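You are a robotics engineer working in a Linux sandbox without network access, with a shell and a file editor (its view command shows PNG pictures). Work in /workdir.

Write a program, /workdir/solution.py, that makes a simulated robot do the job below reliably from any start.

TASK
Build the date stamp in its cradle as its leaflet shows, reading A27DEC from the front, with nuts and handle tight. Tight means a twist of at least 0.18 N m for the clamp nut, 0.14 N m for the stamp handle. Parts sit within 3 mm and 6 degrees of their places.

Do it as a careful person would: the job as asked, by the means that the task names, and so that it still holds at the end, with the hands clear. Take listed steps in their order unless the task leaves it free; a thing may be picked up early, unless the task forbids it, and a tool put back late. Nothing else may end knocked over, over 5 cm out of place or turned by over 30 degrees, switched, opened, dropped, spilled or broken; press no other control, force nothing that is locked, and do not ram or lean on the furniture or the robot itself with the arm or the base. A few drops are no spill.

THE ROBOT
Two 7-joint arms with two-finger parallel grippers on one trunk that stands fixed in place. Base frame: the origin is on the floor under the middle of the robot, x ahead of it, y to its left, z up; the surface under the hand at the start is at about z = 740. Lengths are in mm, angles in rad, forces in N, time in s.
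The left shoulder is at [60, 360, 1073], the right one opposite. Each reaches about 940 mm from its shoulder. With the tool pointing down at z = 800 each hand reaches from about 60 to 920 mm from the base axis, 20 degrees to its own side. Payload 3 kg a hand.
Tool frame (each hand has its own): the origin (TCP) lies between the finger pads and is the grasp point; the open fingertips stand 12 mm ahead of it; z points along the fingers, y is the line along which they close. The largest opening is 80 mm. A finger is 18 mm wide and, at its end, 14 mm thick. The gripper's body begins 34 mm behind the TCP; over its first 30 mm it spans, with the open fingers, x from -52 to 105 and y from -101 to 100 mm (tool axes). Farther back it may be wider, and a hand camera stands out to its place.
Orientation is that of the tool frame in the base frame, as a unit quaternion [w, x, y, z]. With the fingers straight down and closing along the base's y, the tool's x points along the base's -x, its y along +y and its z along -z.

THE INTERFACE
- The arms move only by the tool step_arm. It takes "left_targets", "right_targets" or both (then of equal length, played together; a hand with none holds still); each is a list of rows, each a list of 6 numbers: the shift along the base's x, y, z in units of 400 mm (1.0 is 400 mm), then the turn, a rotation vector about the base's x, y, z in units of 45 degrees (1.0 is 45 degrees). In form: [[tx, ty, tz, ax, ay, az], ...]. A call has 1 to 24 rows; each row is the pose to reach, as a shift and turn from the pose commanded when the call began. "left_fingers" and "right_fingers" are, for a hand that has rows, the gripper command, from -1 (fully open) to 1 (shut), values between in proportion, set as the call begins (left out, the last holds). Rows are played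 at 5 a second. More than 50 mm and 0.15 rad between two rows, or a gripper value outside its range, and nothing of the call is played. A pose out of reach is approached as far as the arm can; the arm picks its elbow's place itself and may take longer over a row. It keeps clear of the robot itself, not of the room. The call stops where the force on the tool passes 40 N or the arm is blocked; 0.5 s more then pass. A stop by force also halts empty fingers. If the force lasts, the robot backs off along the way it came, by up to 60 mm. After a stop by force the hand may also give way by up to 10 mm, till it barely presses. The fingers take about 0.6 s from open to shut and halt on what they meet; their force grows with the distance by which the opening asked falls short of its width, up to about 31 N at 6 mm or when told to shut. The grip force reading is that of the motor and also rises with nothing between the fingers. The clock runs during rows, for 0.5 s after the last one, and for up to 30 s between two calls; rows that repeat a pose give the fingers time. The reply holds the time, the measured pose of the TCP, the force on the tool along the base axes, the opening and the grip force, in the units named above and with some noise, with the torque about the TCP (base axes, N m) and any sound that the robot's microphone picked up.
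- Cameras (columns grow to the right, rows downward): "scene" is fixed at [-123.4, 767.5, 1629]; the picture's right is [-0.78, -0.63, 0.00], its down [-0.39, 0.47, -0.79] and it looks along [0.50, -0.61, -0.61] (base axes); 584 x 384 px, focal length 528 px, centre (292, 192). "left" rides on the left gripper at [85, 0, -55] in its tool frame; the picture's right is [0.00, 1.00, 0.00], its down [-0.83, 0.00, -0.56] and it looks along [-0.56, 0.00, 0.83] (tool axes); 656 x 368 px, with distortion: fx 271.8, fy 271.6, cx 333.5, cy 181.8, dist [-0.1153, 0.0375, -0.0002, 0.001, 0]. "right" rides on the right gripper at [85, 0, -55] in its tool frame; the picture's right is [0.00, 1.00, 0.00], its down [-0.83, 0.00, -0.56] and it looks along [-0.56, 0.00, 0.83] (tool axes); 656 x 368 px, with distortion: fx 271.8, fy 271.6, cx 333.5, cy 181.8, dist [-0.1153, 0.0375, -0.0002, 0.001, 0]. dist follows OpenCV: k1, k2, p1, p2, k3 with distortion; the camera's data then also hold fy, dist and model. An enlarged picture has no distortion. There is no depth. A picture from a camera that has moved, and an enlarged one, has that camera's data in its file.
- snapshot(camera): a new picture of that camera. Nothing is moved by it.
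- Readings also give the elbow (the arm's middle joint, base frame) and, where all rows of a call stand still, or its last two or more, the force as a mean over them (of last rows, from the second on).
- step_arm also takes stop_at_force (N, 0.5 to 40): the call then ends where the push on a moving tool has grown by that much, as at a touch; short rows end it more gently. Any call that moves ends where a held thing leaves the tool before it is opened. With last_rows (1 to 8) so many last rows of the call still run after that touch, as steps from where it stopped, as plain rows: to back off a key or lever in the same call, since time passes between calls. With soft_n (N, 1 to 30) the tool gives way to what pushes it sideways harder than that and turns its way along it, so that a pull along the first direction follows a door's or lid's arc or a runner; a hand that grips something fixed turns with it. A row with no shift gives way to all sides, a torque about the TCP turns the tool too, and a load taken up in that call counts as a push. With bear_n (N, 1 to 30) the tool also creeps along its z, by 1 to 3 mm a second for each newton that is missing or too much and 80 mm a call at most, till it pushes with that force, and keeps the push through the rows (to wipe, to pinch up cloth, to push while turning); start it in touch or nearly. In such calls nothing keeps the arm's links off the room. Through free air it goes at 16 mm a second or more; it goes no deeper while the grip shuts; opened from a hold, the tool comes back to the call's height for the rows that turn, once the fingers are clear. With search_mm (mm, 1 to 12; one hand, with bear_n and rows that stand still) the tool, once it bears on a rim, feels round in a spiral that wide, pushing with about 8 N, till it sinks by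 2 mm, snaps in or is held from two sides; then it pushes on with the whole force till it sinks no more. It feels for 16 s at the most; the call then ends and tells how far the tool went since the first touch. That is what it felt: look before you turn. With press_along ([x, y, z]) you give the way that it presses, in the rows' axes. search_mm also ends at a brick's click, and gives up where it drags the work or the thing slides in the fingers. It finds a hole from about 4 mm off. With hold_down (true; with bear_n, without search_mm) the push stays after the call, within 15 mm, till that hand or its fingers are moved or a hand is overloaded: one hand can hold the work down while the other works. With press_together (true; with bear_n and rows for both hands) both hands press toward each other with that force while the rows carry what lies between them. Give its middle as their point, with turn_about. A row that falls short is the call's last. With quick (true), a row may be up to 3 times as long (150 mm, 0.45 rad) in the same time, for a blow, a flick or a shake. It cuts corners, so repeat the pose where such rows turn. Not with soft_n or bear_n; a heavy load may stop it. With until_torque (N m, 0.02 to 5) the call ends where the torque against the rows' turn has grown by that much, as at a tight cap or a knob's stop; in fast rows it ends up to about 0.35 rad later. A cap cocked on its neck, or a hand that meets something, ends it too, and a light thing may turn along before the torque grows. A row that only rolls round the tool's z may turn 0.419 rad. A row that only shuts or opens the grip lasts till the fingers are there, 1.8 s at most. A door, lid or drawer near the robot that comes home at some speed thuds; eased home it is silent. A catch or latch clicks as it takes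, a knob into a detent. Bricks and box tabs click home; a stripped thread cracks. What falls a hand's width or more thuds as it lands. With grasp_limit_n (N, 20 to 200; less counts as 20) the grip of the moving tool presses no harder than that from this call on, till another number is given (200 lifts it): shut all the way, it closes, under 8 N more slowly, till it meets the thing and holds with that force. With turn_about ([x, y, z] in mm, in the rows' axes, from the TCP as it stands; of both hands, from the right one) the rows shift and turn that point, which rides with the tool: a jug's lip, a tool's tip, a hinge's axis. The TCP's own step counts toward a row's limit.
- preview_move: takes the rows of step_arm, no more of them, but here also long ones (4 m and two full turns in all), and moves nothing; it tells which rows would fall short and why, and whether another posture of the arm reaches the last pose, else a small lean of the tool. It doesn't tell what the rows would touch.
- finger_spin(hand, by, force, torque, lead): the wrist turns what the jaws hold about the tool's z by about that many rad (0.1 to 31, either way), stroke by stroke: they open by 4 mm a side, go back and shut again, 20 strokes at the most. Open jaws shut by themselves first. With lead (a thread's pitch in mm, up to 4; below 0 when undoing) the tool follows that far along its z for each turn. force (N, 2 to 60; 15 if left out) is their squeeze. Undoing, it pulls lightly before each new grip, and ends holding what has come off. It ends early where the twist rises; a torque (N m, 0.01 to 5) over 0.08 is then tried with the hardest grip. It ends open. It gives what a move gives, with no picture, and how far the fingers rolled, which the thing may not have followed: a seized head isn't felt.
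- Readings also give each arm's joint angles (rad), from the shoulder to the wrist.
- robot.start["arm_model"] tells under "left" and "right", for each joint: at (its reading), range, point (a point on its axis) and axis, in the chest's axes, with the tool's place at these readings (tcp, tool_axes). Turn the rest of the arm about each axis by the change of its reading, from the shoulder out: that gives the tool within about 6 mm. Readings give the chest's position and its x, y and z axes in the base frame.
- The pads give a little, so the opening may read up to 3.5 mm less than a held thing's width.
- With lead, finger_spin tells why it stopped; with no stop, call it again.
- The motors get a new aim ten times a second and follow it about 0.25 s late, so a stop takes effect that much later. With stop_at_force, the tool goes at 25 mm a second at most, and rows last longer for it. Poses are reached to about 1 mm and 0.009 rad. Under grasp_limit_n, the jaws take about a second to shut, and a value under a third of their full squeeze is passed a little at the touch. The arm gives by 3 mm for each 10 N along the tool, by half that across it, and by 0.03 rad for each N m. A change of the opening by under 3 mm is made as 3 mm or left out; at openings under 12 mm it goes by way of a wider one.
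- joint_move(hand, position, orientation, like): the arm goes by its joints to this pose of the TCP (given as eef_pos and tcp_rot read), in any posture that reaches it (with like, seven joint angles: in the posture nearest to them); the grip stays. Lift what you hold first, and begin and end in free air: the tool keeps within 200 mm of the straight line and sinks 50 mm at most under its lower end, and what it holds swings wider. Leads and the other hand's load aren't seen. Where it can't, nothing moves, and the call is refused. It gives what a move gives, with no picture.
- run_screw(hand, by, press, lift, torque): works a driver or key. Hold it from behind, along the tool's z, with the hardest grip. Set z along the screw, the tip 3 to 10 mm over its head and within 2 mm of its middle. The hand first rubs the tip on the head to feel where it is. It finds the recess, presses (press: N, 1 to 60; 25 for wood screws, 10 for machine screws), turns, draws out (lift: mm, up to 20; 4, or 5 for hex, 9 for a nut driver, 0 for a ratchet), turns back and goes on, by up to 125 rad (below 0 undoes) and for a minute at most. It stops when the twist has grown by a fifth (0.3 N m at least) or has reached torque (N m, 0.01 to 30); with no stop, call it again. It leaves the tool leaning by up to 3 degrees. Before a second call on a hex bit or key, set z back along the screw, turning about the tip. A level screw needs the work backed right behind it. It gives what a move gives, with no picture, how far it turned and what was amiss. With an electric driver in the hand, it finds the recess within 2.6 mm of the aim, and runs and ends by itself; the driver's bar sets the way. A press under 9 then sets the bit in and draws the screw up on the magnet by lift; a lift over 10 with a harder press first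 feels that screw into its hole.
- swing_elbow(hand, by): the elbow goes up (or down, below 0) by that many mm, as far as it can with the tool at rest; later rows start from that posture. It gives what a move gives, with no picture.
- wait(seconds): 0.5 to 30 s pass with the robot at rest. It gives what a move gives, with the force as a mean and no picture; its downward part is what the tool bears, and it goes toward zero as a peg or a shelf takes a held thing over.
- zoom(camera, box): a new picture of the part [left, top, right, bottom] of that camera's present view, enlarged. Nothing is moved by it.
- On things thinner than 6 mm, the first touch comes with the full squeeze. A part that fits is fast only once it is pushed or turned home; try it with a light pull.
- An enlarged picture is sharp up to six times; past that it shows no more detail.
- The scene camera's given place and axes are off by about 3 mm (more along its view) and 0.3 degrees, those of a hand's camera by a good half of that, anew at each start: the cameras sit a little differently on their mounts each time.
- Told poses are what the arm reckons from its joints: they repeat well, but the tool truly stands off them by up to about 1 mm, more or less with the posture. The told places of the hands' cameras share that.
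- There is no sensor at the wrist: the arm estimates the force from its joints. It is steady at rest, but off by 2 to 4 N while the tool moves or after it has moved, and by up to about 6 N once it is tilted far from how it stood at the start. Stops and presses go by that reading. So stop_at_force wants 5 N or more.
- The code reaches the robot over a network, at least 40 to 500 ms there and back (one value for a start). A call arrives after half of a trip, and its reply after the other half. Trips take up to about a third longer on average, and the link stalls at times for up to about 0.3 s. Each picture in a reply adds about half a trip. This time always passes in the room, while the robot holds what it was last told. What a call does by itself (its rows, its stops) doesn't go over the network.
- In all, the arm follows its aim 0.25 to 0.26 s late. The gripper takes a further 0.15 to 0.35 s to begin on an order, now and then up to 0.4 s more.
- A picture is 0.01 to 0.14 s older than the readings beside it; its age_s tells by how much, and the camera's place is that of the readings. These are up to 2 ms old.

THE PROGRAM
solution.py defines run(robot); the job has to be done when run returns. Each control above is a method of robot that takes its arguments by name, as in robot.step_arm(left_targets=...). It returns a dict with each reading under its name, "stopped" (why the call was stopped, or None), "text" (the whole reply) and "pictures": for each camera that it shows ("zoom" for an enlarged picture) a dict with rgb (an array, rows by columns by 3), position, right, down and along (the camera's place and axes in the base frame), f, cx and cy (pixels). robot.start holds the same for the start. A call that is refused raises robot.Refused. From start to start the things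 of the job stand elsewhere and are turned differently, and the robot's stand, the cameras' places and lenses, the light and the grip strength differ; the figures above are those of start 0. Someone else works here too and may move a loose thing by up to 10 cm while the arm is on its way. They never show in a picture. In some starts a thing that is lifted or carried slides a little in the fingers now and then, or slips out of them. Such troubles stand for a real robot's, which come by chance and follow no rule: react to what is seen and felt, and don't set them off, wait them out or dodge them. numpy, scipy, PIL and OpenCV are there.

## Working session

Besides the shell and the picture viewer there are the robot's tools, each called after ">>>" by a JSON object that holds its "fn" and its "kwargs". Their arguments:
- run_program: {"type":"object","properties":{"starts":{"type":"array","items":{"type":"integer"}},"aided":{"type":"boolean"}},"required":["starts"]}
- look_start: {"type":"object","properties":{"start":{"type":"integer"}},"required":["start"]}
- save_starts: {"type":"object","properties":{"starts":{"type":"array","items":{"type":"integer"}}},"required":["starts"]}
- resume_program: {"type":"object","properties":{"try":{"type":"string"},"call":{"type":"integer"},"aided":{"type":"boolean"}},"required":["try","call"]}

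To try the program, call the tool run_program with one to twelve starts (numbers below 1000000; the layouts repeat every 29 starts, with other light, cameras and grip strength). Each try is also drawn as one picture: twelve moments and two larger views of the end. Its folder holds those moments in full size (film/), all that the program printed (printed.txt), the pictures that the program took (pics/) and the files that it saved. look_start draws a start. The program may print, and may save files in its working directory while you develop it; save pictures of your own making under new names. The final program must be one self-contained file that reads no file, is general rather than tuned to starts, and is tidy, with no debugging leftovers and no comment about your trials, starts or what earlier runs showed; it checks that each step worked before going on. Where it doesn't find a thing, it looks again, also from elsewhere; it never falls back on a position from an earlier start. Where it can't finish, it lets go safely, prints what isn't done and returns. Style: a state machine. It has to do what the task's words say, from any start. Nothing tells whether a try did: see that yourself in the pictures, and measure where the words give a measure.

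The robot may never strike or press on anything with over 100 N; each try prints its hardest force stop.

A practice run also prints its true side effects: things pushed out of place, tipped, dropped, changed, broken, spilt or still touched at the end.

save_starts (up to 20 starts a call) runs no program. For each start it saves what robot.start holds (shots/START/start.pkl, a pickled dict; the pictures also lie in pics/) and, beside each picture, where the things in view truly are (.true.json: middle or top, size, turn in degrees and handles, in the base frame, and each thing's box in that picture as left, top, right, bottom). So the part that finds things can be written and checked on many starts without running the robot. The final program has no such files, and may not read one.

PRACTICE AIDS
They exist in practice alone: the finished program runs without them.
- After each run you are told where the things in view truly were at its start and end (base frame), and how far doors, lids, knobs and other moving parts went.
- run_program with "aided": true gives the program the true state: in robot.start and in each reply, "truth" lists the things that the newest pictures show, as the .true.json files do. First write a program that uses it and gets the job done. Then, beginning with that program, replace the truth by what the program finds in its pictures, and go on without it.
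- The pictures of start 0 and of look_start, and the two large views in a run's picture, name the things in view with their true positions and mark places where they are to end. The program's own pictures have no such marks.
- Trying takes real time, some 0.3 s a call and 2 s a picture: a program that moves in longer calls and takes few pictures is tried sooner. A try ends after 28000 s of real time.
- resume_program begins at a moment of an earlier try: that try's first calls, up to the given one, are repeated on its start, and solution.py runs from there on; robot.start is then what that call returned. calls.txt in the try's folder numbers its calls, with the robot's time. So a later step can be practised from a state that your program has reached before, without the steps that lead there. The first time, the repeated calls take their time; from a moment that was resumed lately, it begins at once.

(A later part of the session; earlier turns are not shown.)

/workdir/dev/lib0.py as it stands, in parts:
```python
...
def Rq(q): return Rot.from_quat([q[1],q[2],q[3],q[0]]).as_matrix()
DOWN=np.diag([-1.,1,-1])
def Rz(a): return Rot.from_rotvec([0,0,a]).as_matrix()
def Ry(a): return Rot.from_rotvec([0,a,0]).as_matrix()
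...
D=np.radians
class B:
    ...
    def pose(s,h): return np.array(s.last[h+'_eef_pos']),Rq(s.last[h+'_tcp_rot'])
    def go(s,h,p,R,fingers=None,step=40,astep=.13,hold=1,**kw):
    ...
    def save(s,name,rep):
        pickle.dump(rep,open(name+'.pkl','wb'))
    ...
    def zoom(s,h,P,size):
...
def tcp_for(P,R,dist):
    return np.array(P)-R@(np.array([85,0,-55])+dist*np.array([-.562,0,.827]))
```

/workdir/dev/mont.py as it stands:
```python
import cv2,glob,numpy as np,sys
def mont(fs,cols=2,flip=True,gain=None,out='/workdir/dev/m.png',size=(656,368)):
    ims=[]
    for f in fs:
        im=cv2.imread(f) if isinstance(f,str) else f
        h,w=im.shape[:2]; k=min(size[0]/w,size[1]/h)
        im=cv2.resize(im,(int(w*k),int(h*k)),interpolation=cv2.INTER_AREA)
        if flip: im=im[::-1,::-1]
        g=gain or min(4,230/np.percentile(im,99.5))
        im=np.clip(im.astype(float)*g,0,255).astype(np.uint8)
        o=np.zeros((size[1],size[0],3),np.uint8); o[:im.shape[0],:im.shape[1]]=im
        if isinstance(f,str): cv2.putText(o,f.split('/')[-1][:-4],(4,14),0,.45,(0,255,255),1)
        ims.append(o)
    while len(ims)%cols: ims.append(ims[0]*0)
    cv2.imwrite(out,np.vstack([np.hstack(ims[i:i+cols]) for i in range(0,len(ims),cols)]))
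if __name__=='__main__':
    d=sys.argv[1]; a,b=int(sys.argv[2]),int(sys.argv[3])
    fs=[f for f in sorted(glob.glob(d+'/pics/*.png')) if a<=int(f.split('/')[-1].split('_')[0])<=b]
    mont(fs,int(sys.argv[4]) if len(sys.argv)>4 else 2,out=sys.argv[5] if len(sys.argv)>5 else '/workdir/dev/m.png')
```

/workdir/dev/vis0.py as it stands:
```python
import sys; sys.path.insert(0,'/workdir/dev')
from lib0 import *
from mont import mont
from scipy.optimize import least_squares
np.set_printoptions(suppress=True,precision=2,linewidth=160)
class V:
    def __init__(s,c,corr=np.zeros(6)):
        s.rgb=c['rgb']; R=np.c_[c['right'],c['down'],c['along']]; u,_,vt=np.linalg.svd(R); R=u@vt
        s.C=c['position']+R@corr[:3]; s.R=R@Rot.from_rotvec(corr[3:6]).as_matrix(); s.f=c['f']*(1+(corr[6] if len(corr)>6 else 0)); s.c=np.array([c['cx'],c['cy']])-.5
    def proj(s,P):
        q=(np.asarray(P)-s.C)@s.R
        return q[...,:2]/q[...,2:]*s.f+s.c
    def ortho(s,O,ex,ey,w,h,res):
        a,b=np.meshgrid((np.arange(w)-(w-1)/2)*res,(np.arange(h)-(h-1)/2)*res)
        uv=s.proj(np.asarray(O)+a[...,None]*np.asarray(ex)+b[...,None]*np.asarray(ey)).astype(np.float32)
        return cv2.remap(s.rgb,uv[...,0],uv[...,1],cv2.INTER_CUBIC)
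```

View /workdir/dev/m.png

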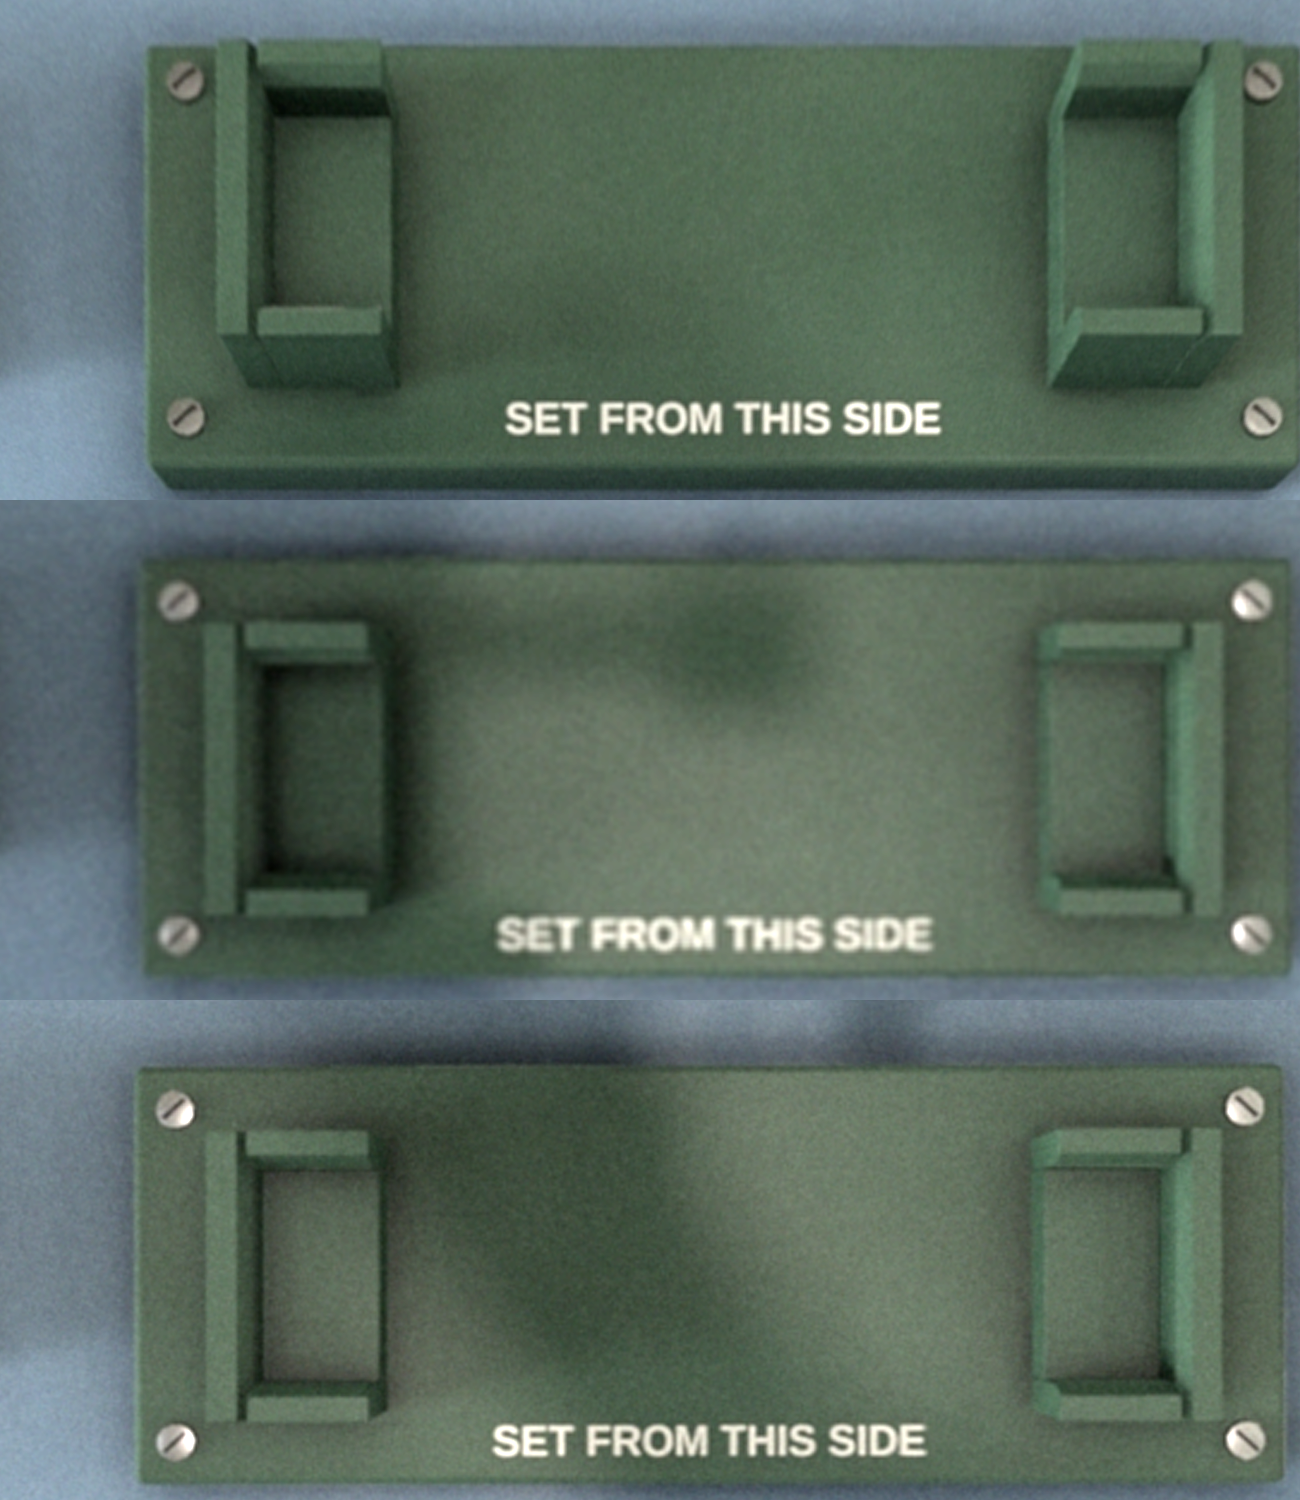

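```bash
cd /workdir && sed -i 's/        print(r\[.text.\],u,v,w)/        pass/' dev/lib0.py && cat dev/lib0.py > solution.py; cat >> solution.py <<'EOF'
def run(robot):
    b=B(robot); out=[]
    def shot(h,tag,P,size):
        before=dict(b.last)
        b.last=robot.wait(seconds=.5)
        z=b.zoom(h,P,size)
        out.append(dict(h=h,tag=tag,before=before,r=dict(b.last),c=z['pictures']['zoom']))
    def around(h,tag,C,size,views):
        for yaw,tilt,dist in views:
            R=Rz(D(yaw))@Ry(D(tilt))@DOWN
            b.go(h,tcp_for(C,R,dist),R)
            shot(h,tag,C,size if abs(yaw)<50 or size<200 else size*1.5)
    for h,o,sg in (('left','right',1),('right','left',-1)):
        b.go(o,[450,-sg*450,1050],DOWN)
        b.go(h,[500,sg*450,900],DOWN)
        for g in (-1,-.3,.4,1):
            p,R=b.pose(h); b.go(h,p,R,fingers=g,hold=6)
            w=b.last[h+'_grip_width']; print(g,w,b.last[h+'_grasp_force'])
            for s in ((-1,1) if g<1 else (0,)):
                shot(h,'finger',p+R@[0,s*(w/2+8),0],65)
        b.go(h,[500,sg*350,1000],DOWN,fingers=-1)
        around(h,'cradle',np.array([636,-72,750.]),290,((0,10,330),(0,15,180),(-70,15,260),(-35,0,240),(35,0,240),(70,15,260),(0,-15,260),(sg*90,30,260)))
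        if h=='left':
            b.go(h,[520,0,950],DOWN)
            around(h,'two',np.array([520,26,756.]),90,((-60,0,200),(-20,-15,200),(20,0,170),(64,-15,200),(0,30,200)))
        else:
            b.go(h,[520,-170,950],DOWN)
            around(h,'frame',np.array([476,-179,762.]),210,((-9,34,200),(-9,-15,200),(-45,10,220),(35,10,220),(81,0,220),(-99,0,220)))
            around(h,'frame',np.array([484,-129,762.]),120,((-9,34,170),(-9,-15,200),(30,0,200),(-60,0,200)))
            around(h,'nut',np.array([628,-234,749.]),70,((0,30,170),(0,-20,200),(60,-10,200),(-60,0,200)))
            b.go(h,[600,-400,950],DOWN)
            around(h,'handle',np.array([790,-415,755.]),130,((0,0,200),(-5,25,200),(-60,0,200),(70,0,200)))
            b.go(h,[600,-400,950],DOWN)
            around(h,'cover',np.array([557,-459,759.]),220,((23,30,200),(23,-15,220),(-40,0,220),(70,0,220)))
        b.go(h,[500,sg*350,1050],DOWN)
    b.save('geo',out)
EOF
```

```text
(no output)
```

>>> {"fn": "run_program", "kwargs": {"starts": [0]}}

```text
start 0: the program ran to its end; ended at 233 s after 178 calls; force stops 0; side effects: none; picture: runs/006_start0/film.png
truly, at the start (base frame, mm): type frame middle [476.0, -179.0, 762.0], turned 81.0 degrees; letter a type middle [723.0, 314.0, 756.0], turned -130.0 degrees; figure two type middle [520.0, 26.0, 756.0], turned -26.0 degrees; figure seven type middle [448.0, -22.0, 756.0], turned 172.0 degrees; letter d type middle [726.0, 161.0, 756.0], turned -143.0 degrees; letter e type middle [455.0, 88.0, 756.0], turned 67.0 degrees; letter c type middle [542.0, -143.0, 756.0], turned 112.0 degrees; clear cover middle [557.0, -459.0, 759.0], turned 113.0 degrees; clamp nut middle [724.0, -193.0, 749.0], turned 29.0 degrees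; clamp nut middle [628.0, -234.0, 749.0], turned -110.0 degrees; stamp handle middle [790.0, -415.0, 755.0], turned 85.0 degrees; cover rest middle [540.0, -388.0, 746.0], turned -58.0 degrees; letter b type middle [640.0, 230.0, 762.0], turned -90.0 degrees; figure four type middle [520.0, 170.0, 762.0], turned -90.0 degrees; figure three type middle [520.0, 210.0, 762.0], turned -90.0 degrees; letter holder middle [640.0, 190.0, 749.0], turned -90.0 degrees
truly, at the end (base frame, mm): type frame middle [476.0, -179.0, 762.0], turned 81.0 degrees; letter a type middle [723.0, 314.0, 756.0], turned -130.0 degrees; figure two type middle [520.0, 26.0, 756.0], turned -26.0 degrees; figure seven type middle [448.0, -22.0, 756.0], turned 172.0 degrees; letter d type middle [726.0, 161.0, 756.0], turned -143.0 degrees; letter e type middle [455.0, 88.0, 756.0], turned 67.0 degrees; letter c type middle [542.0, -143.0, 756.0], turned 112.0 degrees; clear cover middle [557.0, -459.0, 759.0], turned 113.0 degrees; clamp nut middle [724.0, -193.0, 749.0], turned 29.0 degrees; clamp nut middle [628.0, -234.0, 749.0], turned -110.0 degrees; stamp handle middle [790.0, -415.0, 755.0], turned 85.0 degrees; cover rest middle [540.0, -388.0, 746.0], turned -58.0 degrees; figure three type middle [520.0, 210.0, 762.0], turned -90.0 degrees; figure holder middle [520.0, 190.0, 749.0], turned -90.0 degrees; figure four type middle [520.0, 170.0, 762.0], turned -90.0 degrees; letter b type middle [640.0, 230.0, 762.0], turned -90.0 degrees
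-1 80.1 0.1
-0.3 52.1 0.1
0.4 24.1 0.1
1 0.0 24.3
-1 80.1 0.1
-0.3 52.1 0.1
0.4 24.1 0.0
1 0.0 24.2
```

```bash
cd /workdir && cat > dev/c3.py <<'EOF'
from vis0 import *
d=pickle.load(open('runs/006_start0/geo.pkl','rb'))
for e in d:
    h,r,c=e['h'],e['r'],e['c']
    if e['tag']!='cradle': continue
    R=Rq(r[h+'_tcp_rot']); p=np.array(r[h+'_eef_pos'])
    Rc=np.c_[c['right'],c['down'],c['along']]
    a=np.arcsin(.5625); M=np.array([[0,-np.cos(a),-np.sin(a)],[1,0,0],[0,-np.sin(a),np.cos(a)]])
    R2=Rc@M.T
    print(h,p-e['before'][h+'_eef_pos'],R2.T@(c['position']-p),Rot.from_matrix(R.T@R2).as_rotvec()*1000)
F=[e['c']['rgb'][...,::-1] for e in d if e['tag']=='finger']
mont([F[i] for i in (0,1,4,6,7,8)],2,flip=False)
EOF
python3 dev/c3.py
```

```text
left [ 0.  -0.2  0.1] [ 84.79   0.67 -54.83] [0.41 0.03 0.12]
left [0.1 0.  1.3] [ 84.93   0.78 -54.31] [ 0.11 -0.66 -1.67]
left [ 0.  -0.1  0. ] [ 84.82   0.62 -54.04] [-0.97 -0.1  -2.18]
left [0. 0. 0.] [ 84.72   0.76 -54.5 ] [-0.09  0.2  -0.85]
left [0.1 0.2 0.2] [ 84.66   0.43 -54.73] [-1.14  0.3  -0.33]
left [-0.1  0.  -0.1] [ 84.63   0.61 -54.47] [ 0.18 -0.62 -0.5 ]
left [ 0.2  0.2 -0.1] [ 84.92   0.72 -54.7 ] [-0.3  -0.66 -1.16]
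left [0.  0.  0.3] [ 84.82   0.75 -54.84] [ 1.47 -0.1  -0.62]
right [-0.1 -0.1  0.1] [ 85.77   1.26 -55.04] [ 0.11 -1.61 -2.39]
right [ 0.1 -0.1  0.5] [ 85.77   1.38 -54.79] [ 0.82  0.65 -0.37]
right [ 0.1 -0.2 -0.2] [ 85.81   1.16 -54.72] [-0.21  0.39 -2.01]
right [0.1 0.  0. ] [ 85.57   1.12 -54.81] [ 0.51 -0.03 -1.16]
right [-0.1  0.2 -0.1] [ 85.66   1.17 -54.62] [ 0.36 -0.97 -0.74]
right [0.  0.3 0.2] [ 85.59   1.35 -54.59] [ 1.39 -1.27 -2.29]
right [-0.2  0.4 -0.1] [ 85.56   0.94 -55.03] [ 0.19  0.9  -2.02]
right [0.  0.  0.2] [ 85.59   1.46 -54.85] [-1.04  0.9  -1.55]
```

View /workdir/dev/m.png

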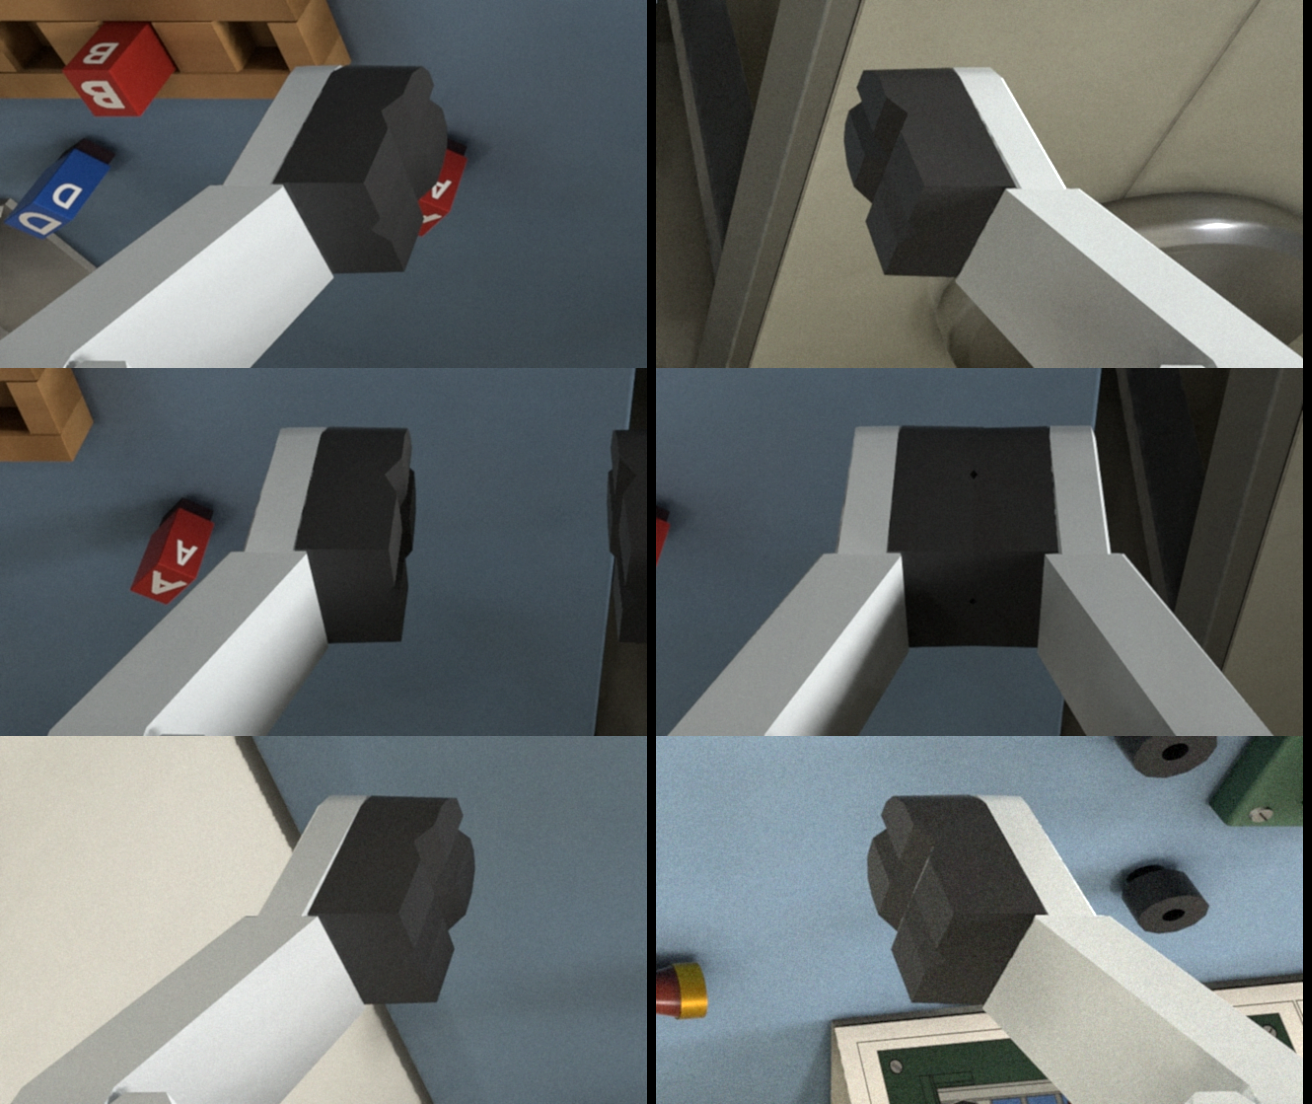

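```bash
cd /workdir && cat dev/lib0.py > solution.py; cat >> solution.py <<'EOF'
def run(robot):
    b=B(robot); out=[]; known={}; done=set()
    def note(r):
        for t in r.get('truth') or []: known[(t['name'],tuple(t['centre']))]=t
    note(robot.start)
    def keep(h,tag,z):
        note(z); out.append(dict(h=h,tag=tag,r={k:v for k,v in b.last.items() if k!='pictures'},c=z['pictures']['zoom']))
    for (x,z,tilt),(yl,yr) in (((540,1040,20),(370,-160)),((540,1040,20),(110,-430)),((680,1060,5),(110,-430)),((680,1060,5),(370,-160))):
        order=(('left',yl),('right',yr)) if yl>200 else (('right',yr),('left',yl))
        for h,y in order: b.go(h,[x,y,z],Ry(D(tilt))@DOWN,hold=3)
        for h,y in order:
            zz=robot.zoom(camera=h,box=[115,5,552,250]); keep(h,'survey',zz)
            c=zz['pictures']['zoom']
            if x<600 and abs(y)<200:
                p,R=b.pose(h)
                for s in (-1,1): keep(h,'finger',b.zoom(h,p+R@[0,s*48,0],65))
            for k,t in list(known.items()):
                if 'holder' in k[0] or 'rest' in k[0] or 'leaflet' in k[0] or (k in done and 'cover' not in k[0]): continue
                d=np.array(t['centre'])-c['position']; u=d@c['right']/(d@c['along'])*c['f']+c['cx']; v=d@c['down']/(d@c['along'])*c['f']+c['cy']
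                m=40 if 'cover' in k[0] else 130
                if m<u<656-m and 25<v<345:
                    done.add(k); keep(h,k[0],b.zoom(h,t['centre'],350 if max(t['size'])>100 else 170 if max(t['size'])>50 else 140))
    b.save('sv',dict(shots=out,truth=list(known.values())))
EOF
```

```text
(no output)
```

>>> {"fn": "run_program", "kwargs": {"starts": [1,3,5,7,8,10,16,17,18,21,22,26], "aided": true}}

```text
start 1: the program ran to its end; ended at 33 s after 35 calls; force stops 0; side effects: none; picture: runs/007_start1/film.png
truly, at the start (base frame, mm): type frame middle [583.0, -244.0, 762.0], turned -130.0 degrees; letter a type middle [658.0, 429.0, 756.0], turned -33.0 degrees; figure two type middle [538.0, 186.0, 756.0], turned -124.0 degrees; figure seven type middle [625.0, 1.0, 756.0], turned 83.0 degrees; letter d type middle [652.0, 353.0, 756.0], turned 137.0 degrees; letter e type middle [852.0, 220.0, 756.0], turned 152.0 degrees; letter c type middle [586.0, 351.0, 756.0], turned -54.0 degrees; clear cover middle [752.0, -46.0, 760.0], turned 12.0 degrees; clamp nut middle [818.0, -144.0, 749.0], turned 37.0 degrees; clamp nut middle [787.0, -227.0, 749.0], turned -159.0 degrees; stamp handle middle [785.0, -337.0, 776.0], turned -106.0 degrees; figure three type middle [620.0, 260.0, 762.0], turned -90.0 degrees; figure four type middle [620.0, 220.0, 762.0], turned -90.0 degrees; figure holder middle [620.0, 240.0, 749.0], turned -90.0 degrees; cover rest middle [700.0, -295.0, 746.0], turned -90.0 degrees; letter b type middle [740.0, 280.0, 762.0], turned -90.0 degrees
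truly, at the end (base frame, mm): type frame middle [583.0, -244.0, 762.0], turned -130.0 degrees; letter a type middle [658.0, 429.0, 756.0], turned -33.0 degrees; figure two type middle [538.0, 186.0, 756.0], turned -124.0 degrees; figure seven type middle [625.0, 1.0, 756.0], turned 83.0 degrees; letter d type middle [652.0, 353.0, 756.0], turned 137.0 degrees; letter e type middle [852.0, 220.0, 756.0], turned 152.0 degrees; letter c type middle [586.0, 351.0, 756.0], turned -54.0 degrees; clear cover middle [752.0, -46.0, 760.0], turned 12.0 degrees; clamp nut middle [818.0, -144.0, 749.0], turned 37.0 degrees; clamp nut middle [787.0, -227.0, 749.0], turned -159.0 degrees; stamp handle middle [785.0, -337.0, 776.0], turned -106.0 degrees; letter b type middle [740.0, 280.0, 762.0], turned -90.0 degrees; figure three type middle [620.0, 260.0, 762.0], turned -90.0 degrees; figure four type middle [620.0, 220.0, 762.0], turned -90.0 degrees; figure holder middle [620.0, 240.0, 749.0], turned -90.0 degrees; letter holder middle [740.0, 240.0, 749.0], turned -90.0 degrees

start 3: the program ran to its end; ended at 23 s after 37 calls; force stops 0; side effects: none; picture: runs/007_start3/film.png
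truly, at the start (base frame, mm): type frame middle [539.0, -62.0, 762.0], turned 110.0 degrees; letter a type middle [745.0, 242.0, 756.0], turned 106.0 degrees; figure two type middle [811.0, 103.0, 756.0], turned 69.0 degrees; figure seven type middle [625.0, 347.0, 756.0], turned 70.0 degrees; letter d type middle [792.0, 38.0, 756.0], turned 14.0 degrees; letter e type middle [792.0, -38.0, 756.0], turned -155.0 degrees; letter c type middle [502.0, 81.0, 756.0], turned 91.0 degrees; clear cover middle [598.0, -301.0, 757.0], turned -139.0 degrees; clamp nut middle [733.0, -174.0, 749.0], turned 169.0 degrees; clamp nut middle [632.0, -182.0, 749.0], turned -79.0 degrees; stamp handle middle [677.0, -446.0, 755.0], turned 49.0 degrees; figure four type middle [570.0, 220.0, 762.0], turned -90.0 degrees; figure three type middle [570.0, 260.0, 762.0], turned -90.0 degrees; figure holder middle [570.0, 240.0, 749.0], turned -90.0 degrees; letter holder middle [690.0, 240.0, 749.0], turned -90.0 degrees; letter b type middle [690.0, 280.0, 762.0], turned -90.0 degrees
truly, at the end (base frame, mm): type frame middle [539.0, -62.0, 762.0], turned 110.0 degrees; letter a type middle [745.0, 242.0, 756.0], turned 106.0 degrees; figure two type middle [811.0, 103.0, 756.0], turned 69.0 degrees; figure seven type middle [625.0, 347.0, 756.0], turned 70.0 degrees; letter d type middle [792.0, 38.0, 756.0], turned 14.0 degrees; letter e type middle [792.0, -38.0, 756.0], turned -155.0 degrees; letter c type middle [502.0, 81.0, 756.0], turned 91.0 degrees; clear cover middle [598.0, -301.0, 757.0], turned -139.0 degrees; clamp nut middle [733.0, -174.0, 749.0], turned 169.0 degrees; clamp nut middle [632.0, -182.0, 749.0], turned -79.0 degrees; stamp handle middle [677.0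, -446.0, 755.0], turned 49.0 degrees; letter b type middle [690.0, 280.0, 762.0], turned -90.0 degrees; figure three type middle [570.0, 260.0, 762.0], turned -90.0 degrees; letter holder middle [690.0, 240.0, 749.0], turned -90.0 degrees; figure four type middle [570.0, 220.0, 762.0], turned -90.0 degrees; figure holder middle [570.0, 240.0, 749.0], turned -90.0 degrees

start 5: the program ran to its end; ended at 30 s after 35 calls; force stops 0; side effects: none; picture: runs/007_start5/film.png
truly, at the start (base frame, mm): type frame middle [633.0, -79.0, 762.0], turned 65.0 degrees; letter a type middle [845.0, 136.0, 756.0], turned 155.0 degrees; figure two type middle [636.0, 81.0, 756.0], turned -128.0 degrees; figure seven type middle [660.0, 153.0, 756.0], turned 32.0 degrees; letter d type middle [799.0, 202.0, 756.0], turned 51.0 degrees; letter e type middle [807.0, 263.0, 756.0], turned -94.0 degrees; letter c type middle [819.0, 324.0, 756.0], turned 163.0 degrees; clear cover middle [538.0, -247.0, 751.0], turned 173.0 degrees; clamp nut middle [787.0, -204.0, 749.0], turned -174.0 degrees; clamp nut middle [717.0, -215.0, 749.0], turned 20.0 degrees; stamp handle middle [724.0, -303.0, 776.0], turned -91.0 degrees; cover rest middle [605.0, -258.0, 746.0], turned -113.0 degrees; figure four type middle [620.0, 270.0, 762.0], turned -90.0 degrees; figure three type middle [620.0, 310.0, 762.0], turned -90.0 degrees; figure holder middle [620.0, 290.0, 749.0], turned -90.0 degrees; letter b type middle [740.0, 330.0, 762.0], turned -90.0 degrees
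truly, at the end (base frame, mm): type frame middle [633.0, -79.0, 762.0], turned 65.0 degrees; letter a type middle [845.0, 136.0, 756.0], turned 155.0 degrees; figure two type middle [636.0, 81.0, 756.0], turned -128.0 degrees; figure seven type middle [660.0, 153.0, 756.0], turned 32.0 degrees; letter d type middle [799.0, 202.0, 756.0], turned 51.0 degrees; letter e type middle [807.0, 263.0, 756.0], turned -94.0 degrees; letter c type middle [819.0, 324.0, 756.0], turned 163.0 degrees; clear cover middle [538.0, -247.0, 751.0], turned 173.0 degrees; clamp nut middle [787.0, -204.0, 749.0], turned -174.0 degrees; clamp nut middle [717.0, -215.0, 749.0], turned 20.0 degrees; stamp handle middle [724.0, -303.0, 776.0], turned -91.0 degrees; letter b type middle [740.0, 330.0, 762.0], turned -90.0 degrees; figure three type middle [620.0, 310.0, 762.0], turned -90.0 degrees; figure four type middle [620.0, 270.0, 762.0], turned -90.0 degrees; letter holder middle [740.0, 290.0, 749.0], turned -90.0 degrees; figure holder middle [620.0, 290.0, 749.0], turned -90.0 degrees

start 7: the program ran to its end; ended at 29 s after 37 calls; force stops 0; side effects: none; picture: runs/007_start7/film.png
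truly, at the start (base frame, mm): type frame middle [586.0, -160.0, 762.0], turned -89.0 degrees; letter a type middle [591.0, 22.0, 756.0], turned -117.0 degrees; figure two type middle [560.0, 334.0, 756.0], turned -93.0 degrees; figure seven type middle [563.0, 64.0, 756.0], turned 83.0 degrees; letter d type middle [539.0, -67.0, 756.0], turned 1.0 degrees; letter e type middle [496.0, -7.0, 756.0], turned 42.0 degrees; letter c type middle [715.0, 361.0, 756.0], turned 115.0 degrees; clear cover middle [611.0, -374.0, 756.0], turned -97.0 degrees; clamp nut middle [695.0, -240.0, 749.0], turned -71.0 degrees; clamp nut middle [736.0, -337.0, 749.0], turned -150.0 degrees; stamp handle middle [859.0, -409.0, 776.0], turned -56.0 degrees; cover rest middle [647.0, -331.0, 746.0], turned -89.0 degrees; letter b type middle [690.0, 230.0, 762.0], turned -90.0 degrees; figure three type middle [570.0, 210.0, 762.0], turned -90.0 degrees; figure four type middle [570.0, 170.0, 762.0], turned -90.0 degrees; letter holder middle [690.0, 190.0, 749.0], turned -90.0 degrees
truly, at the end (base frame, mm): type frame middle [586.0, -160.0, 762.0], turned -89.0 degrees; letter a type middle [591.0, 22.0, 756.0], turned -117.0 degrees; figure two type middle [560.0, 334.0, 756.0], turned -93.0 degrees; figure seven type middle [563.0, 64.0, 756.0], turned 83.0 degrees; letter d type middle [539.0, -67.0, 756.0], turned 1.0 degrees; letter e type middle [496.0, -7.0, 756.0], turned 42.0 degrees; letter c type middle [715.0, 361.0, 756.0], turned 115.0 degrees; clear cover middle [611.0, -374.0, 756.0], turned -97.0 degrees; clamp nut middle [695.0, -240.0, 749.0], turned -71.0 degrees; clamp nut middle [736.0, -337.0, 749.0], turned -150.0 degrees; stamp handle middle [859.0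, -409.0, 776.0], turned -56.0 degrees; letter b type middle [690.0, 230.0, 762.0], turned -90.0 degrees; figure three type middle [570.0, 210.0, 762.0], turned -90.0 degrees; letter holder middle [690.0, 190.0, 749.0], turned -90.0 degrees; cover rest middle [647.0, -331.0, 746.0], turned -89.0 degrees; date stamp leaflet middle [895.0, 19.0, 873.0], turned -80.0 degrees

start 8: the program ran to its end; ended at 38 s after 38 calls; force stops 0; side effects: none; picture: runs/007_start8/film.png
truly, at the start (base frame, mm): type frame middle [862.0, -148.0, 762.0], turned 87.0 degrees; letter a type middle [687.0, 337.0, 756.0], turned -67.0 degrees; figure two type middle [623.0, 130.0, 756.0], turned -121.0 degrees; figure seven type middle [857.0, 188.0, 756.0], turned 66.0 degrees; letter d type middle [557.0, 269.0, 756.0], turned 53.0 degrees; letter e type middle [633.0, 470.0, 756.0], turned -31.0 degrees; letter c type middle [800.0, 172.0, 756.0], turned 156.0 degrees; clear cover middle [615.0, -134.0, 748.0], turned -170.0 degrees; clamp nut middle [799.0, -110.0, 749.0], turned -112.0 degrees; clamp nut middle [795.0, -235.0, 749.0], turned -64.0 degrees; stamp handle middle [780.0, -317.0, 755.0], turned 157.0 degrees; figure four type middle [620.0, 270.0, 762.0], turned -90.0 degrees; figure three type middle [620.0, 310.0, 762.0], turned -90.0 degrees; figure holder middle [620.0, 290.0, 749.0], turned -90.0 degrees; letter b type middle [740.0, 330.0, 762.0], turned -90.0 degrees; letter holder middle [740.0, 290.0, 749.0], turned -90.0 degrees
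truly, at the end (base frame, mm): type frame middle [862.0, -148.0, 762.0], turned 87.0 degrees; letter a type middle [687.0, 337.0, 756.0], turned -67.0 degrees; figure two type middle [623.0, 130.0, 756.0], turned -121.0 degrees; figure seven type middle [857.0, 188.0, 756.0], turned 66.0 degrees; letter d type middle [557.0, 269.0, 756.0], turned 53.0 degrees; letter e type middle [633.0, 470.0, 756.0], turned -31.0 degrees; letter c type middle [800.0, 172.0, 756.0], turned 156.0 degrees; clear cover middle [615.0, -134.0, 748.0], turned -170.0 degrees; clamp nut middle [799.0, -110.0, 749.0], turned -112.0 degrees; clamp nut middle [795.0, -235.0, 749.0], turned -64.0 degrees; stamp handle middle [780.0, -317.0, 755.0], turned 157.0 degrees; letter b type middle [740.0, 330.0, 762.0], turned -90.0 degrees; figure three type middle [620.0, 310.0, 762.0], turned -90.0 degrees; figure four type middle [620.0, 270.0, 762.0], turned -90.0 degrees; figure holder middle [620.0, 290.0, 749.0], turned -90.0 degrees; letter holder middle [740.0, 290.0, 749.0], turned -90.0 degrees

start 10: the program ran to its end; ended at 24 s after 37 calls; force stops 0; side effects: none; picture: runs/007_start10/film.png
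truly, at the start (base frame, mm): type frame middle [500.0, -299.0, 762.0], turned 96.0 degrees; letter a type middle [761.0, 97.0, 756.0], turned 102.0 degrees; figure two type middle [576.0, 106.0, 756.0], turned 16.0 degrees; figure seven type middle [765.0, 185.0, 756.0], turned -42.0 degrees; letter d type middle [511.0, 326.0, 756.0], turned 43.0 degrees; letter e type middle [428.0, -236.0, 756.0], turned 113.0 degrees; letter c type middle [497.0, 63.0, 756.0], turned -61.0 degrees; clear cover middle [600.0, -102.0, 760.0], turned -122.0 degrees; clamp nut middle [745.0, -176.0, 749.0], turned -94.0 degrees; clamp nut middle [690.0, -316.0, 749.0], turned -78.0 degrees; stamp handle middle [739.0, -507.0, 755.0], turned -38.0 degrees; figure four type middle [520.0, 170.0, 762.0], turned -90.0 degrees; figure three type middle [520.0, 210.0, 762.0], turned -90.0 degrees; figure holder middle [520.0, 190.0, 749.0], turned -90.0 degrees; cover rest middle [600.0, -345.0, 746.0], turned -90.0 degrees; letter b type middle [640.0, 230.0, 762.0], turned -90.0 degrees
truly, at the end (base frame, mm): type frame middle [500.0, -299.0, 762.0], turned 96.0 degrees; letter a type middle [761.0, 97.0, 756.0], turned 102.0 degrees; figure two type middle [576.0, 106.0, 756.0], turned 16.0 degrees; figure seven type middle [765.0, 185.0, 756.0], turned -42.0 degrees; letter d type middle [511.0, 326.0, 756.0], turned 43.0 degrees; letter e type middle [428.0, -236.0, 756.0], turned 113.0 degrees; letter c type middle [497.0, 63.0, 756.0], turned -61.0 degrees; clear cover middle [600.0, -102.0, 760.0], turned -122.0 degrees; clamp nut middle [745.0, -176.0, 749.0], turned -94.0 degrees; clamp nut middle [690.0, -316.0, 749.0], turned -78.0 degrees; stamp handle middle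 [739.0, -507.0, 755.0], turned -38.0 degrees; letter b type middle [640.0, 230.0, 762.0], turned -90.0 degrees; date stamp leaflet middle [904.0, -29.0, 873.0], turned -90.0 degrees; letter holder middle [640.0, 190.0, 749.0], turned -90.0 degrees; figure three type middle [520.0, 210.0, 762.0], turned -90.0 degrees; cover rest middle [600.0, -345.0, 746.0], turned -90.0 degrees

start 16: the program ran to its end; ended at 38 s after 35 calls; force stops 0; side effects: none; picture: runs/007_start16/film.png
truly, at the start (base frame, mm): type frame middle [597.0, -383.0, 762.0], turned 83.0 degrees; letter a type middle [820.0, 160.0, 756.0], turned 67.0 degrees; figure two type middle [849.0, 369.0, 756.0], turned 118.0 degrees; figure seven type middle [682.0, 180.0, 756.0], turned 134.0 degrees; letter d type middle [569.0, 31.0, 756.0], turned 1.0 degrees; letter e type middle [672.0, 350.0, 756.0], turned -149.0 degrees; letter c type middle [535.0, 378.0, 756.0], turned 171.0 degrees; clear cover middle [679.0, -5.0, 759.0], turned -34.0 degrees; clamp nut middle [748.0, -190.0, 749.0], turned 114.0 degrees; clamp nut middle [798.0, -232.0, 749.0], turned -91.0 degrees; stamp handle middle [843.0, -422.0, 755.0], turned 160.0 degrees; figure three type middle [620.0, 260.0, 762.0], turned -90.0 degrees; figure four type middle [620.0, 220.0, 762.0], turned -90.0 degrees; figure holder middle [620.0, 240.0, 749.0], turned -90.0 degrees; letter b type middle [740.0, 280.0, 762.0], turned -90.0 degrees; letter holder middle [740.0, 240.0, 749.0], turned -90.0 degrees
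truly, at the end (base frame, mm): type frame middle [597.0, -383.0, 762.0], turned 83.0 degrees; letter a type middle [820.0, 160.0, 756.0], turned 67.0 degrees; figure two type middle [849.0, 369.0, 756.0], turned 118.0 degrees; figure seven type middle [682.0, 180.0, 756.0], turned 134.0 degrees; letter d type middle [569.0, 31.0, 756.0], turned 1.0 degrees; letter e type middle [672.0, 350.0, 756.0], turned -149.0 degrees; letter c type middle [535.0, 378.0, 756.0], turned 171.0 degrees; clear cover middle [679.0, -5.0, 759.0], turned -34.0 degrees; clamp nut middle [748.0, -190.0, 749.0], turned 114.0 degrees; clamp nut middle [798.0, -232.0, 749.0], turned -91.0 degrees; stamp handle middle [843.0, -422.0, 755.0], turned 160.0 degrees; letter b type middle [740.0, 280.0, 762.0], turned -90.0 degrees; figure three type middle [620.0, 260.0, 762.0], turned -90.0 degrees; figure four type middle [620.0, 220.0, 762.0], turned -90.0 degrees; figure holder middle [620.0, 240.0, 749.0], turned -90.0 degrees; letter holder middle [740.0, 240.0, 749.0], turned -90.0 degrees

start 17: the program ran to its end; ended at 35 s after 35 calls; force stops 0; side effects: none; picture: runs/007_start17/film.png
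truly, at the start (base frame, mm): type frame middle [424.0, -189.0, 762.0], turned 90.0 degrees; letter a type middle [530.0, 132.0, 756.0], turned 91.0 degrees; figure two type middle [668.0, 54.0, 756.0], turned -126.0 degrees; figure seven type middle [459.0, -17.0, 756.0], turned -66.0 degrees; letter d type middle [698.0, -150.0, 756.0], turned 88.0 degrees; letter e type middle [675.0, 236.0, 756.0], turned -106.0 degrees; letter c type middle [689.0, 377.0, 756.0], turned 119.0 degrees; clear cover middle [526.0, -51.0, 756.0], turned 97.0 degrees; clamp nut middle [753.0, -168.0, 749.0], turned -54.0 degrees; clamp nut middle [650.0, -220.0, 749.0], turned -68.0 degrees; stamp handle middle [732.0, -245.0, 755.0], turned 1.0 degrees; cover rest middle [550.0, -295.0, 746.0], turned -90.0 degrees; figure four type middle [470.0, 220.0, 762.0], turned -90.0 degrees; figure three type middle [470.0, 260.0, 762.0], turned -90.0 degrees; figure holder middle [470.0, 240.0, 749.0], turned -90.0 degrees; letter holder middle [590.0, 240.0, 749.0], turned -90.0 degrees
truly, at the end (base frame, mm): type frame middle [424.0, -189.0, 762.0], turned 90.0 degrees; letter a type middle [530.0, 132.0, 756.0], turned 91.0 degrees; figure two type middle [668.0, 54.0, 756.0], turned -126.0 degrees; figure seven type middle [459.0, -17.0, 756.0], turned -66.0 degrees; letter d type middle [698.0, -150.0, 756.0], turned 88.0 degrees; letter e type middle [675.0, 236.0, 756.0], turned -106.0 degrees; letter c type middle [689.0, 377.0, 756.0], turned 119.0 degrees; clear cover middle [526.0, -51.0, 756.0], turned 97.0 degrees; clamp nut middle [753.0, -168.0, 749.0], turned -54.0 degrees; clamp nut middle [650.0, -220.0, 749.0], turned -68.0 degrees; stamp handle middle [732.0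, -245.0, 755.0], turned 1.0 degrees; letter b type middle [590.0, 280.0, 762.0], turned -90.0 degrees; letter holder middle [590.0, 240.0, 749.0], turned -90.0 degrees; cover rest middle [550.0, -295.0, 746.0], turned -90.0 degrees; date stamp leaflet middle [840.0, 86.0, 873.0], turned -95.0 degrees; figure three type middle [470.0, 260.0, 762.0], turned -90.0 degrees

start 18: the program ran to its end; ended at 22 s after 35 calls; force stops 0; side effects: none; picture: runs/007_start18/film.png
truly, at the start (base frame, mm): type frame middle [513.0, -241.0, 762.0], turned -9.0 degrees; letter a type middle [697.0, 192.0, 756.0], turned 76.0 degrees; figure two type middle [699.0, 141.0, 756.0], turned -159.0 degrees; figure seven type middle [444.0, 54.0, 748.0], turned -112.0 degrees; letter d type middle [596.0, 313.0, 756.0], turned -161.0 degrees; letter e type middle [411.0, 146.0, 756.0], turned 50.0 degrees; letter c type middle [455.0, 284.0, 756.0], turned 137.0 degrees; clear cover middle [500.0, -81.0, 748.0], turned -138.0 degrees; clamp nut middle [759.0, -189.0, 749.0], turned -51.0 degrees; clamp nut middle [721.0, -305.0, 749.0], turned -82.0 degrees; stamp handle middle [800.0, -383.0, 755.0], turned 136.0 degrees; cover rest middle [600.0, -345.0, 746.0], turned -90.0 degrees; letter b type middle [640.0, 230.0, 762.0], turned -90.0 degrees; figure three type middle [506.0, 129.0, 762.0], turned -89.0 degrees; letter holder middle [640.0, 190.0, 749.0], turned -90.0 degrees; figure four type middle [506.0, 89.0, 762.0], turned -89.0 degrees
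truly, at the end (base frame, mm): type frame middle [513.0, -241.0, 762.0], turned -9.0 degrees; letter a type middle [697.0, 192.0, 756.0], turned 76.0 degrees; figure two type middle [699.0, 141.0, 756.0], turned -159.0 degrees; figure seven type middle [444.0, 54.0, 748.0], turned -112.0 degrees; letter d type middle [596.0, 313.0, 756.0], turned -161.0 degrees; letter e type middle [411.0, 146.0, 756.0], turned 50.0 degrees; letter c type middle [455.0, 284.0, 756.0], turned 137.0 degrees; clear cover middle [500.0, -81.0, 748.0], turned -138.0 degrees; clamp nut middle [759.0, -189.0, 749.0], turned -51.0 degrees; clamp nut middle [721.0, -305.0, 749.0], turned -82.0 degrees; stamp handle middle [800.0, -383.0, 755.0], turned 136.0 degrees; letter b type middle [640.0, 230.0, 762.0], turned -90.0 degrees; date stamp leaflet middle [911.0, -62.0, 873.0], turned -95.0 degrees; letter holder middle [640.0, 190.0, 749.0], turned -90.0 degrees; cover rest middle [600.0, -345.0, 746.0], turned -90.0 degrees; figure three type middle [506.0, 129.0, 762.0], turned -89.0 degrees

start 21: the program ran to its end; ended at 24 s after 35 calls; force stops 0; side effects: none; picture: runs/007_start21/film.png
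truly, at the start (base frame, mm): type frame middle [590.0, -261.0, 762.0], turned 95.0 degrees; letter a type middle [816.0, 11.0, 756.0], turned 93.0 degrees; figure two type middle [549.0, 290.0, 756.0], turned 54.0 degrees; figure seven type middle [537.0, 141.0, 756.0], turned 15.0 degrees; letter d type middle [546.0, -5.0, 756.0], turned 26.0 degrees; letter e type middle [606.0, -20.0, 756.0], turned 68.0 degrees; letter c type middle [807.0, 265.0, 756.0], turned -172.0 degrees; clear cover middle [679.0, -138.0, 759.0], turned 104.0 degrees; clamp nut middle [812.0, -127.0, 749.0], turned -91.0 degrees; clamp nut middle [813.0, -343.0, 749.0], turned 46.0 degrees; stamp handle middle [715.0, -437.0, 755.0], turned 70.0 degrees; cover rest middle [668.0, -235.0, 746.0], turned -98.0 degrees; figure three type middle [620.0, 260.0, 762.0], turned -90.0 degrees; figure four type middle [620.0, 220.0, 762.0], turned -90.0 degrees; figure holder middle [620.0, 240.0, 749.0], turned -90.0 degrees; letter b type middle [740.0, 280.0, 762.0], turned -90.0 degrees
truly, at the end (base frame, mm): type frame middle [590.0, -261.0, 762.0], turned 95.0 degrees; letter a type middle [816.0, 11.0, 756.0], turned 93.0 degrees; figure two type middle [549.0, 290.0, 756.0], turned 54.0 degrees; figure seven type middle [537.0, 141.0, 756.0], turned 15.0 degrees; letter d type middle [546.0, -5.0, 756.0], turned 26.0 degrees; letter e type middle [606.0, -20.0, 756.0], turned 68.0 degrees; letter c type middle [807.0, 265.0, 756.0], turned -172.0 degrees; clear cover middle [679.0, -138.0, 759.0], turned 104.0 degrees; clamp nut middle [812.0, -127.0, 749.0], turned -91.0 degrees; clamp nut middle [813.0, -343.0, 749.0], turned 46.0 degrees; stamp handle middle [715.0, -437.0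, 755.0], turned 70.0 degrees; letter b type middle [740.0, 280.0, 762.0], turned -90.0 degrees; figure three type middle [620.0, 260.0, 762.0], turned -90.0 degrees; cover rest middle [668.0, -235.0, 746.0], turned -98.0 degrees; figure four type middle [620.0, 220.0, 762.0], turned -90.0 degrees; letter holder middle [740.0, 240.0, 749.0], turned -90.0 degrees

start 22: the program ran to its end; ended at 28 s after 35 calls; force stops 0; side effects: none; picture: runs/007_start22/film.png
truly, at the start (base frame, mm): type frame middle [439.0, -330.0, 762.0], turned -55.0 degrees; letter a type middle [746.0, 193.0, 756.0], turned -129.0 degrees; figure two type middle [678.0, 111.0, 756.0], turned -79.0 degrees; figure seven type middle [449.0, -180.0, 756.0], turned -8.0 degrees; letter d type middle [669.0, 343.0, 756.0], turned 55.0 degrees; letter e type middle [511.0, 355.0, 756.0], turned 87.0 degrees; letter c type middle [392.0, 33.0, 756.0], turned 46.0 degrees; clear cover middle [567.0, -368.0, 755.0], turned 72.0 degrees; clamp nut middle [622.0, -207.0, 749.0], turned -118.0 degrees; clamp nut middle [669.0, -340.0, 749.0], turned -162.0 degrees; stamp handle middle [733.0, -380.0, 755.0], turned 101.0 degrees; letter b type middle [590.0, 280.0, 762.0], turned -90.0 degrees; letter holder middle [590.0, 240.0, 749.0], turned -90.0 degrees; cover rest middle [550.0, -245.0, 746.0], turned -92.0 degrees; figure four type middle [470.0, 220.0, 762.0], turned -90.0 degrees; figure three type middle [470.0, 260.0, 762.0], turned -90.0 degrees
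truly, at the end (base frame, mm): type frame middle [439.0, -330.0, 762.0], turned -55.0 degrees; letter a type middle [746.0, 193.0, 756.0], turned -129.0 degrees; figure two type middle [678.0, 111.0, 756.0], turned -79.0 degrees; figure seven type middle [449.0, -180.0, 756.0], turned -8.0 degrees; letter d type middle [669.0, 343.0, 756.0], turned 55.0 degrees; letter e type middle [511.0, 355.0, 756.0], turned 87.0 degrees; letter c type middle [392.0, 33.0, 756.0], turned 46.0 degrees; clear cover middle [567.0, -368.0, 755.0], turned 72.0 degrees; clamp nut middle [622.0, -207.0, 749.0], turned -118.0 degrees; clamp nut middle [669.0, -340.0, 749.0], turned -162.0 degrees; stamp handle middle [733.0, -380.0, 755.0], turned 101.0 degrees; date stamp leaflet middle [831.0, -103.0, 873.0], turned -82.0 degrees; letter b type middle [590.0, 280.0, 762.0], turned -90.0 degrees; letter holder middle [590.0, 240.0, 749.0], turned -90.0 degrees; cover rest middle [550.0, -245.0, 746.0], turned -92.0 degrees; figure three type middle [470.0, 260.0, 762.0], turned -90.0 degrees

start 26: the program ran to its end; ended at 33 s after 35 calls; force stops 0; side effects: none; picture: runs/007_start26/film.png
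truly, at the start (base frame, mm): type frame middle [553.0, -139.0, 762.0], turned -118.0 degrees; letter a type middle [751.0, 190.0, 756.0], turned -111.0 degrees; figure two type middle [577.0, 108.0, 756.0], turned 23.0 degrees; figure seven type middle [789.0, -71.0, 756.0], turned 29.0 degrees; letter d type middle [488.0, 13.0, 756.0], turned 64.0 degrees; letter e type middle [766.0, 96.0, 756.0], turned 57.0 degrees; letter c type middle [631.0, 154.0, 756.0], turned 48.0 degrees; clear cover middle [685.0, -263.0, 754.0], turned 79.0 degrees; clamp nut middle [776.0, -207.0, 749.0], turned 178.0 degrees; clamp nut middle [782.0, -312.0, 749.0], turned -85.0 degrees; stamp handle middle [851.0, -346.0, 755.0], turned 53.0 degrees; figure four type middle [570.0, 220.0, 762.0], turned -90.0 degrees; figure three type middle [570.0, 260.0, 762.0], turned -90.0 degrees; figure holder middle [570.0, 240.0, 749.0], turned -90.0 degrees; letter b type middle [690.0, 280.0, 762.0], turned -90.0 degrees; letter holder middle [690.0, 240.0, 749.0], turned -90.0 degrees
truly, at the end (base frame, mm): type frame middle [553.0, -139.0, 762.0], turned -118.0 degrees; letter a type middle [751.0, 190.0, 756.0], turned -111.0 degrees; figure two type middle [577.0, 108.0, 756.0], turned 23.0 degrees; figure seven type middle [789.0, -71.0, 756.0], turned 29.0 degrees; letter d type middle [488.0, 13.0, 756.0], turned 64.0 degrees; letter e type middle [766.0, 96.0, 756.0], turned 57.0 degrees; letter c type middle [631.0, 154.0, 756.0], turned 48.0 degrees; clear cover middle [685.0, -263.0, 754.0], turned 79.0 degrees; clamp nut middle [776.0, -207.0, 749.0], turned 178.0 degrees; clamp nut middle [782.0, -312.0, 749.0], turned -85.0 degrees; stamp handle middle [851.0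, -346.0, 755.0], turned 53.0 degrees; letter b type middle [690.0, 280.0, 762.0], turned -90.0 degrees; figure three type middle [570.0, 260.0, 762.0], turned -90.0 degrees; letter holder middle [690.0, 240.0, 749.0], turned -90.0 degrees; figure four type middle [570.0, 220.0, 762.0], turned -90.0 degrees; cover rest middle [629.0, -312.0, 746.0], turned -104.0 degrees
```

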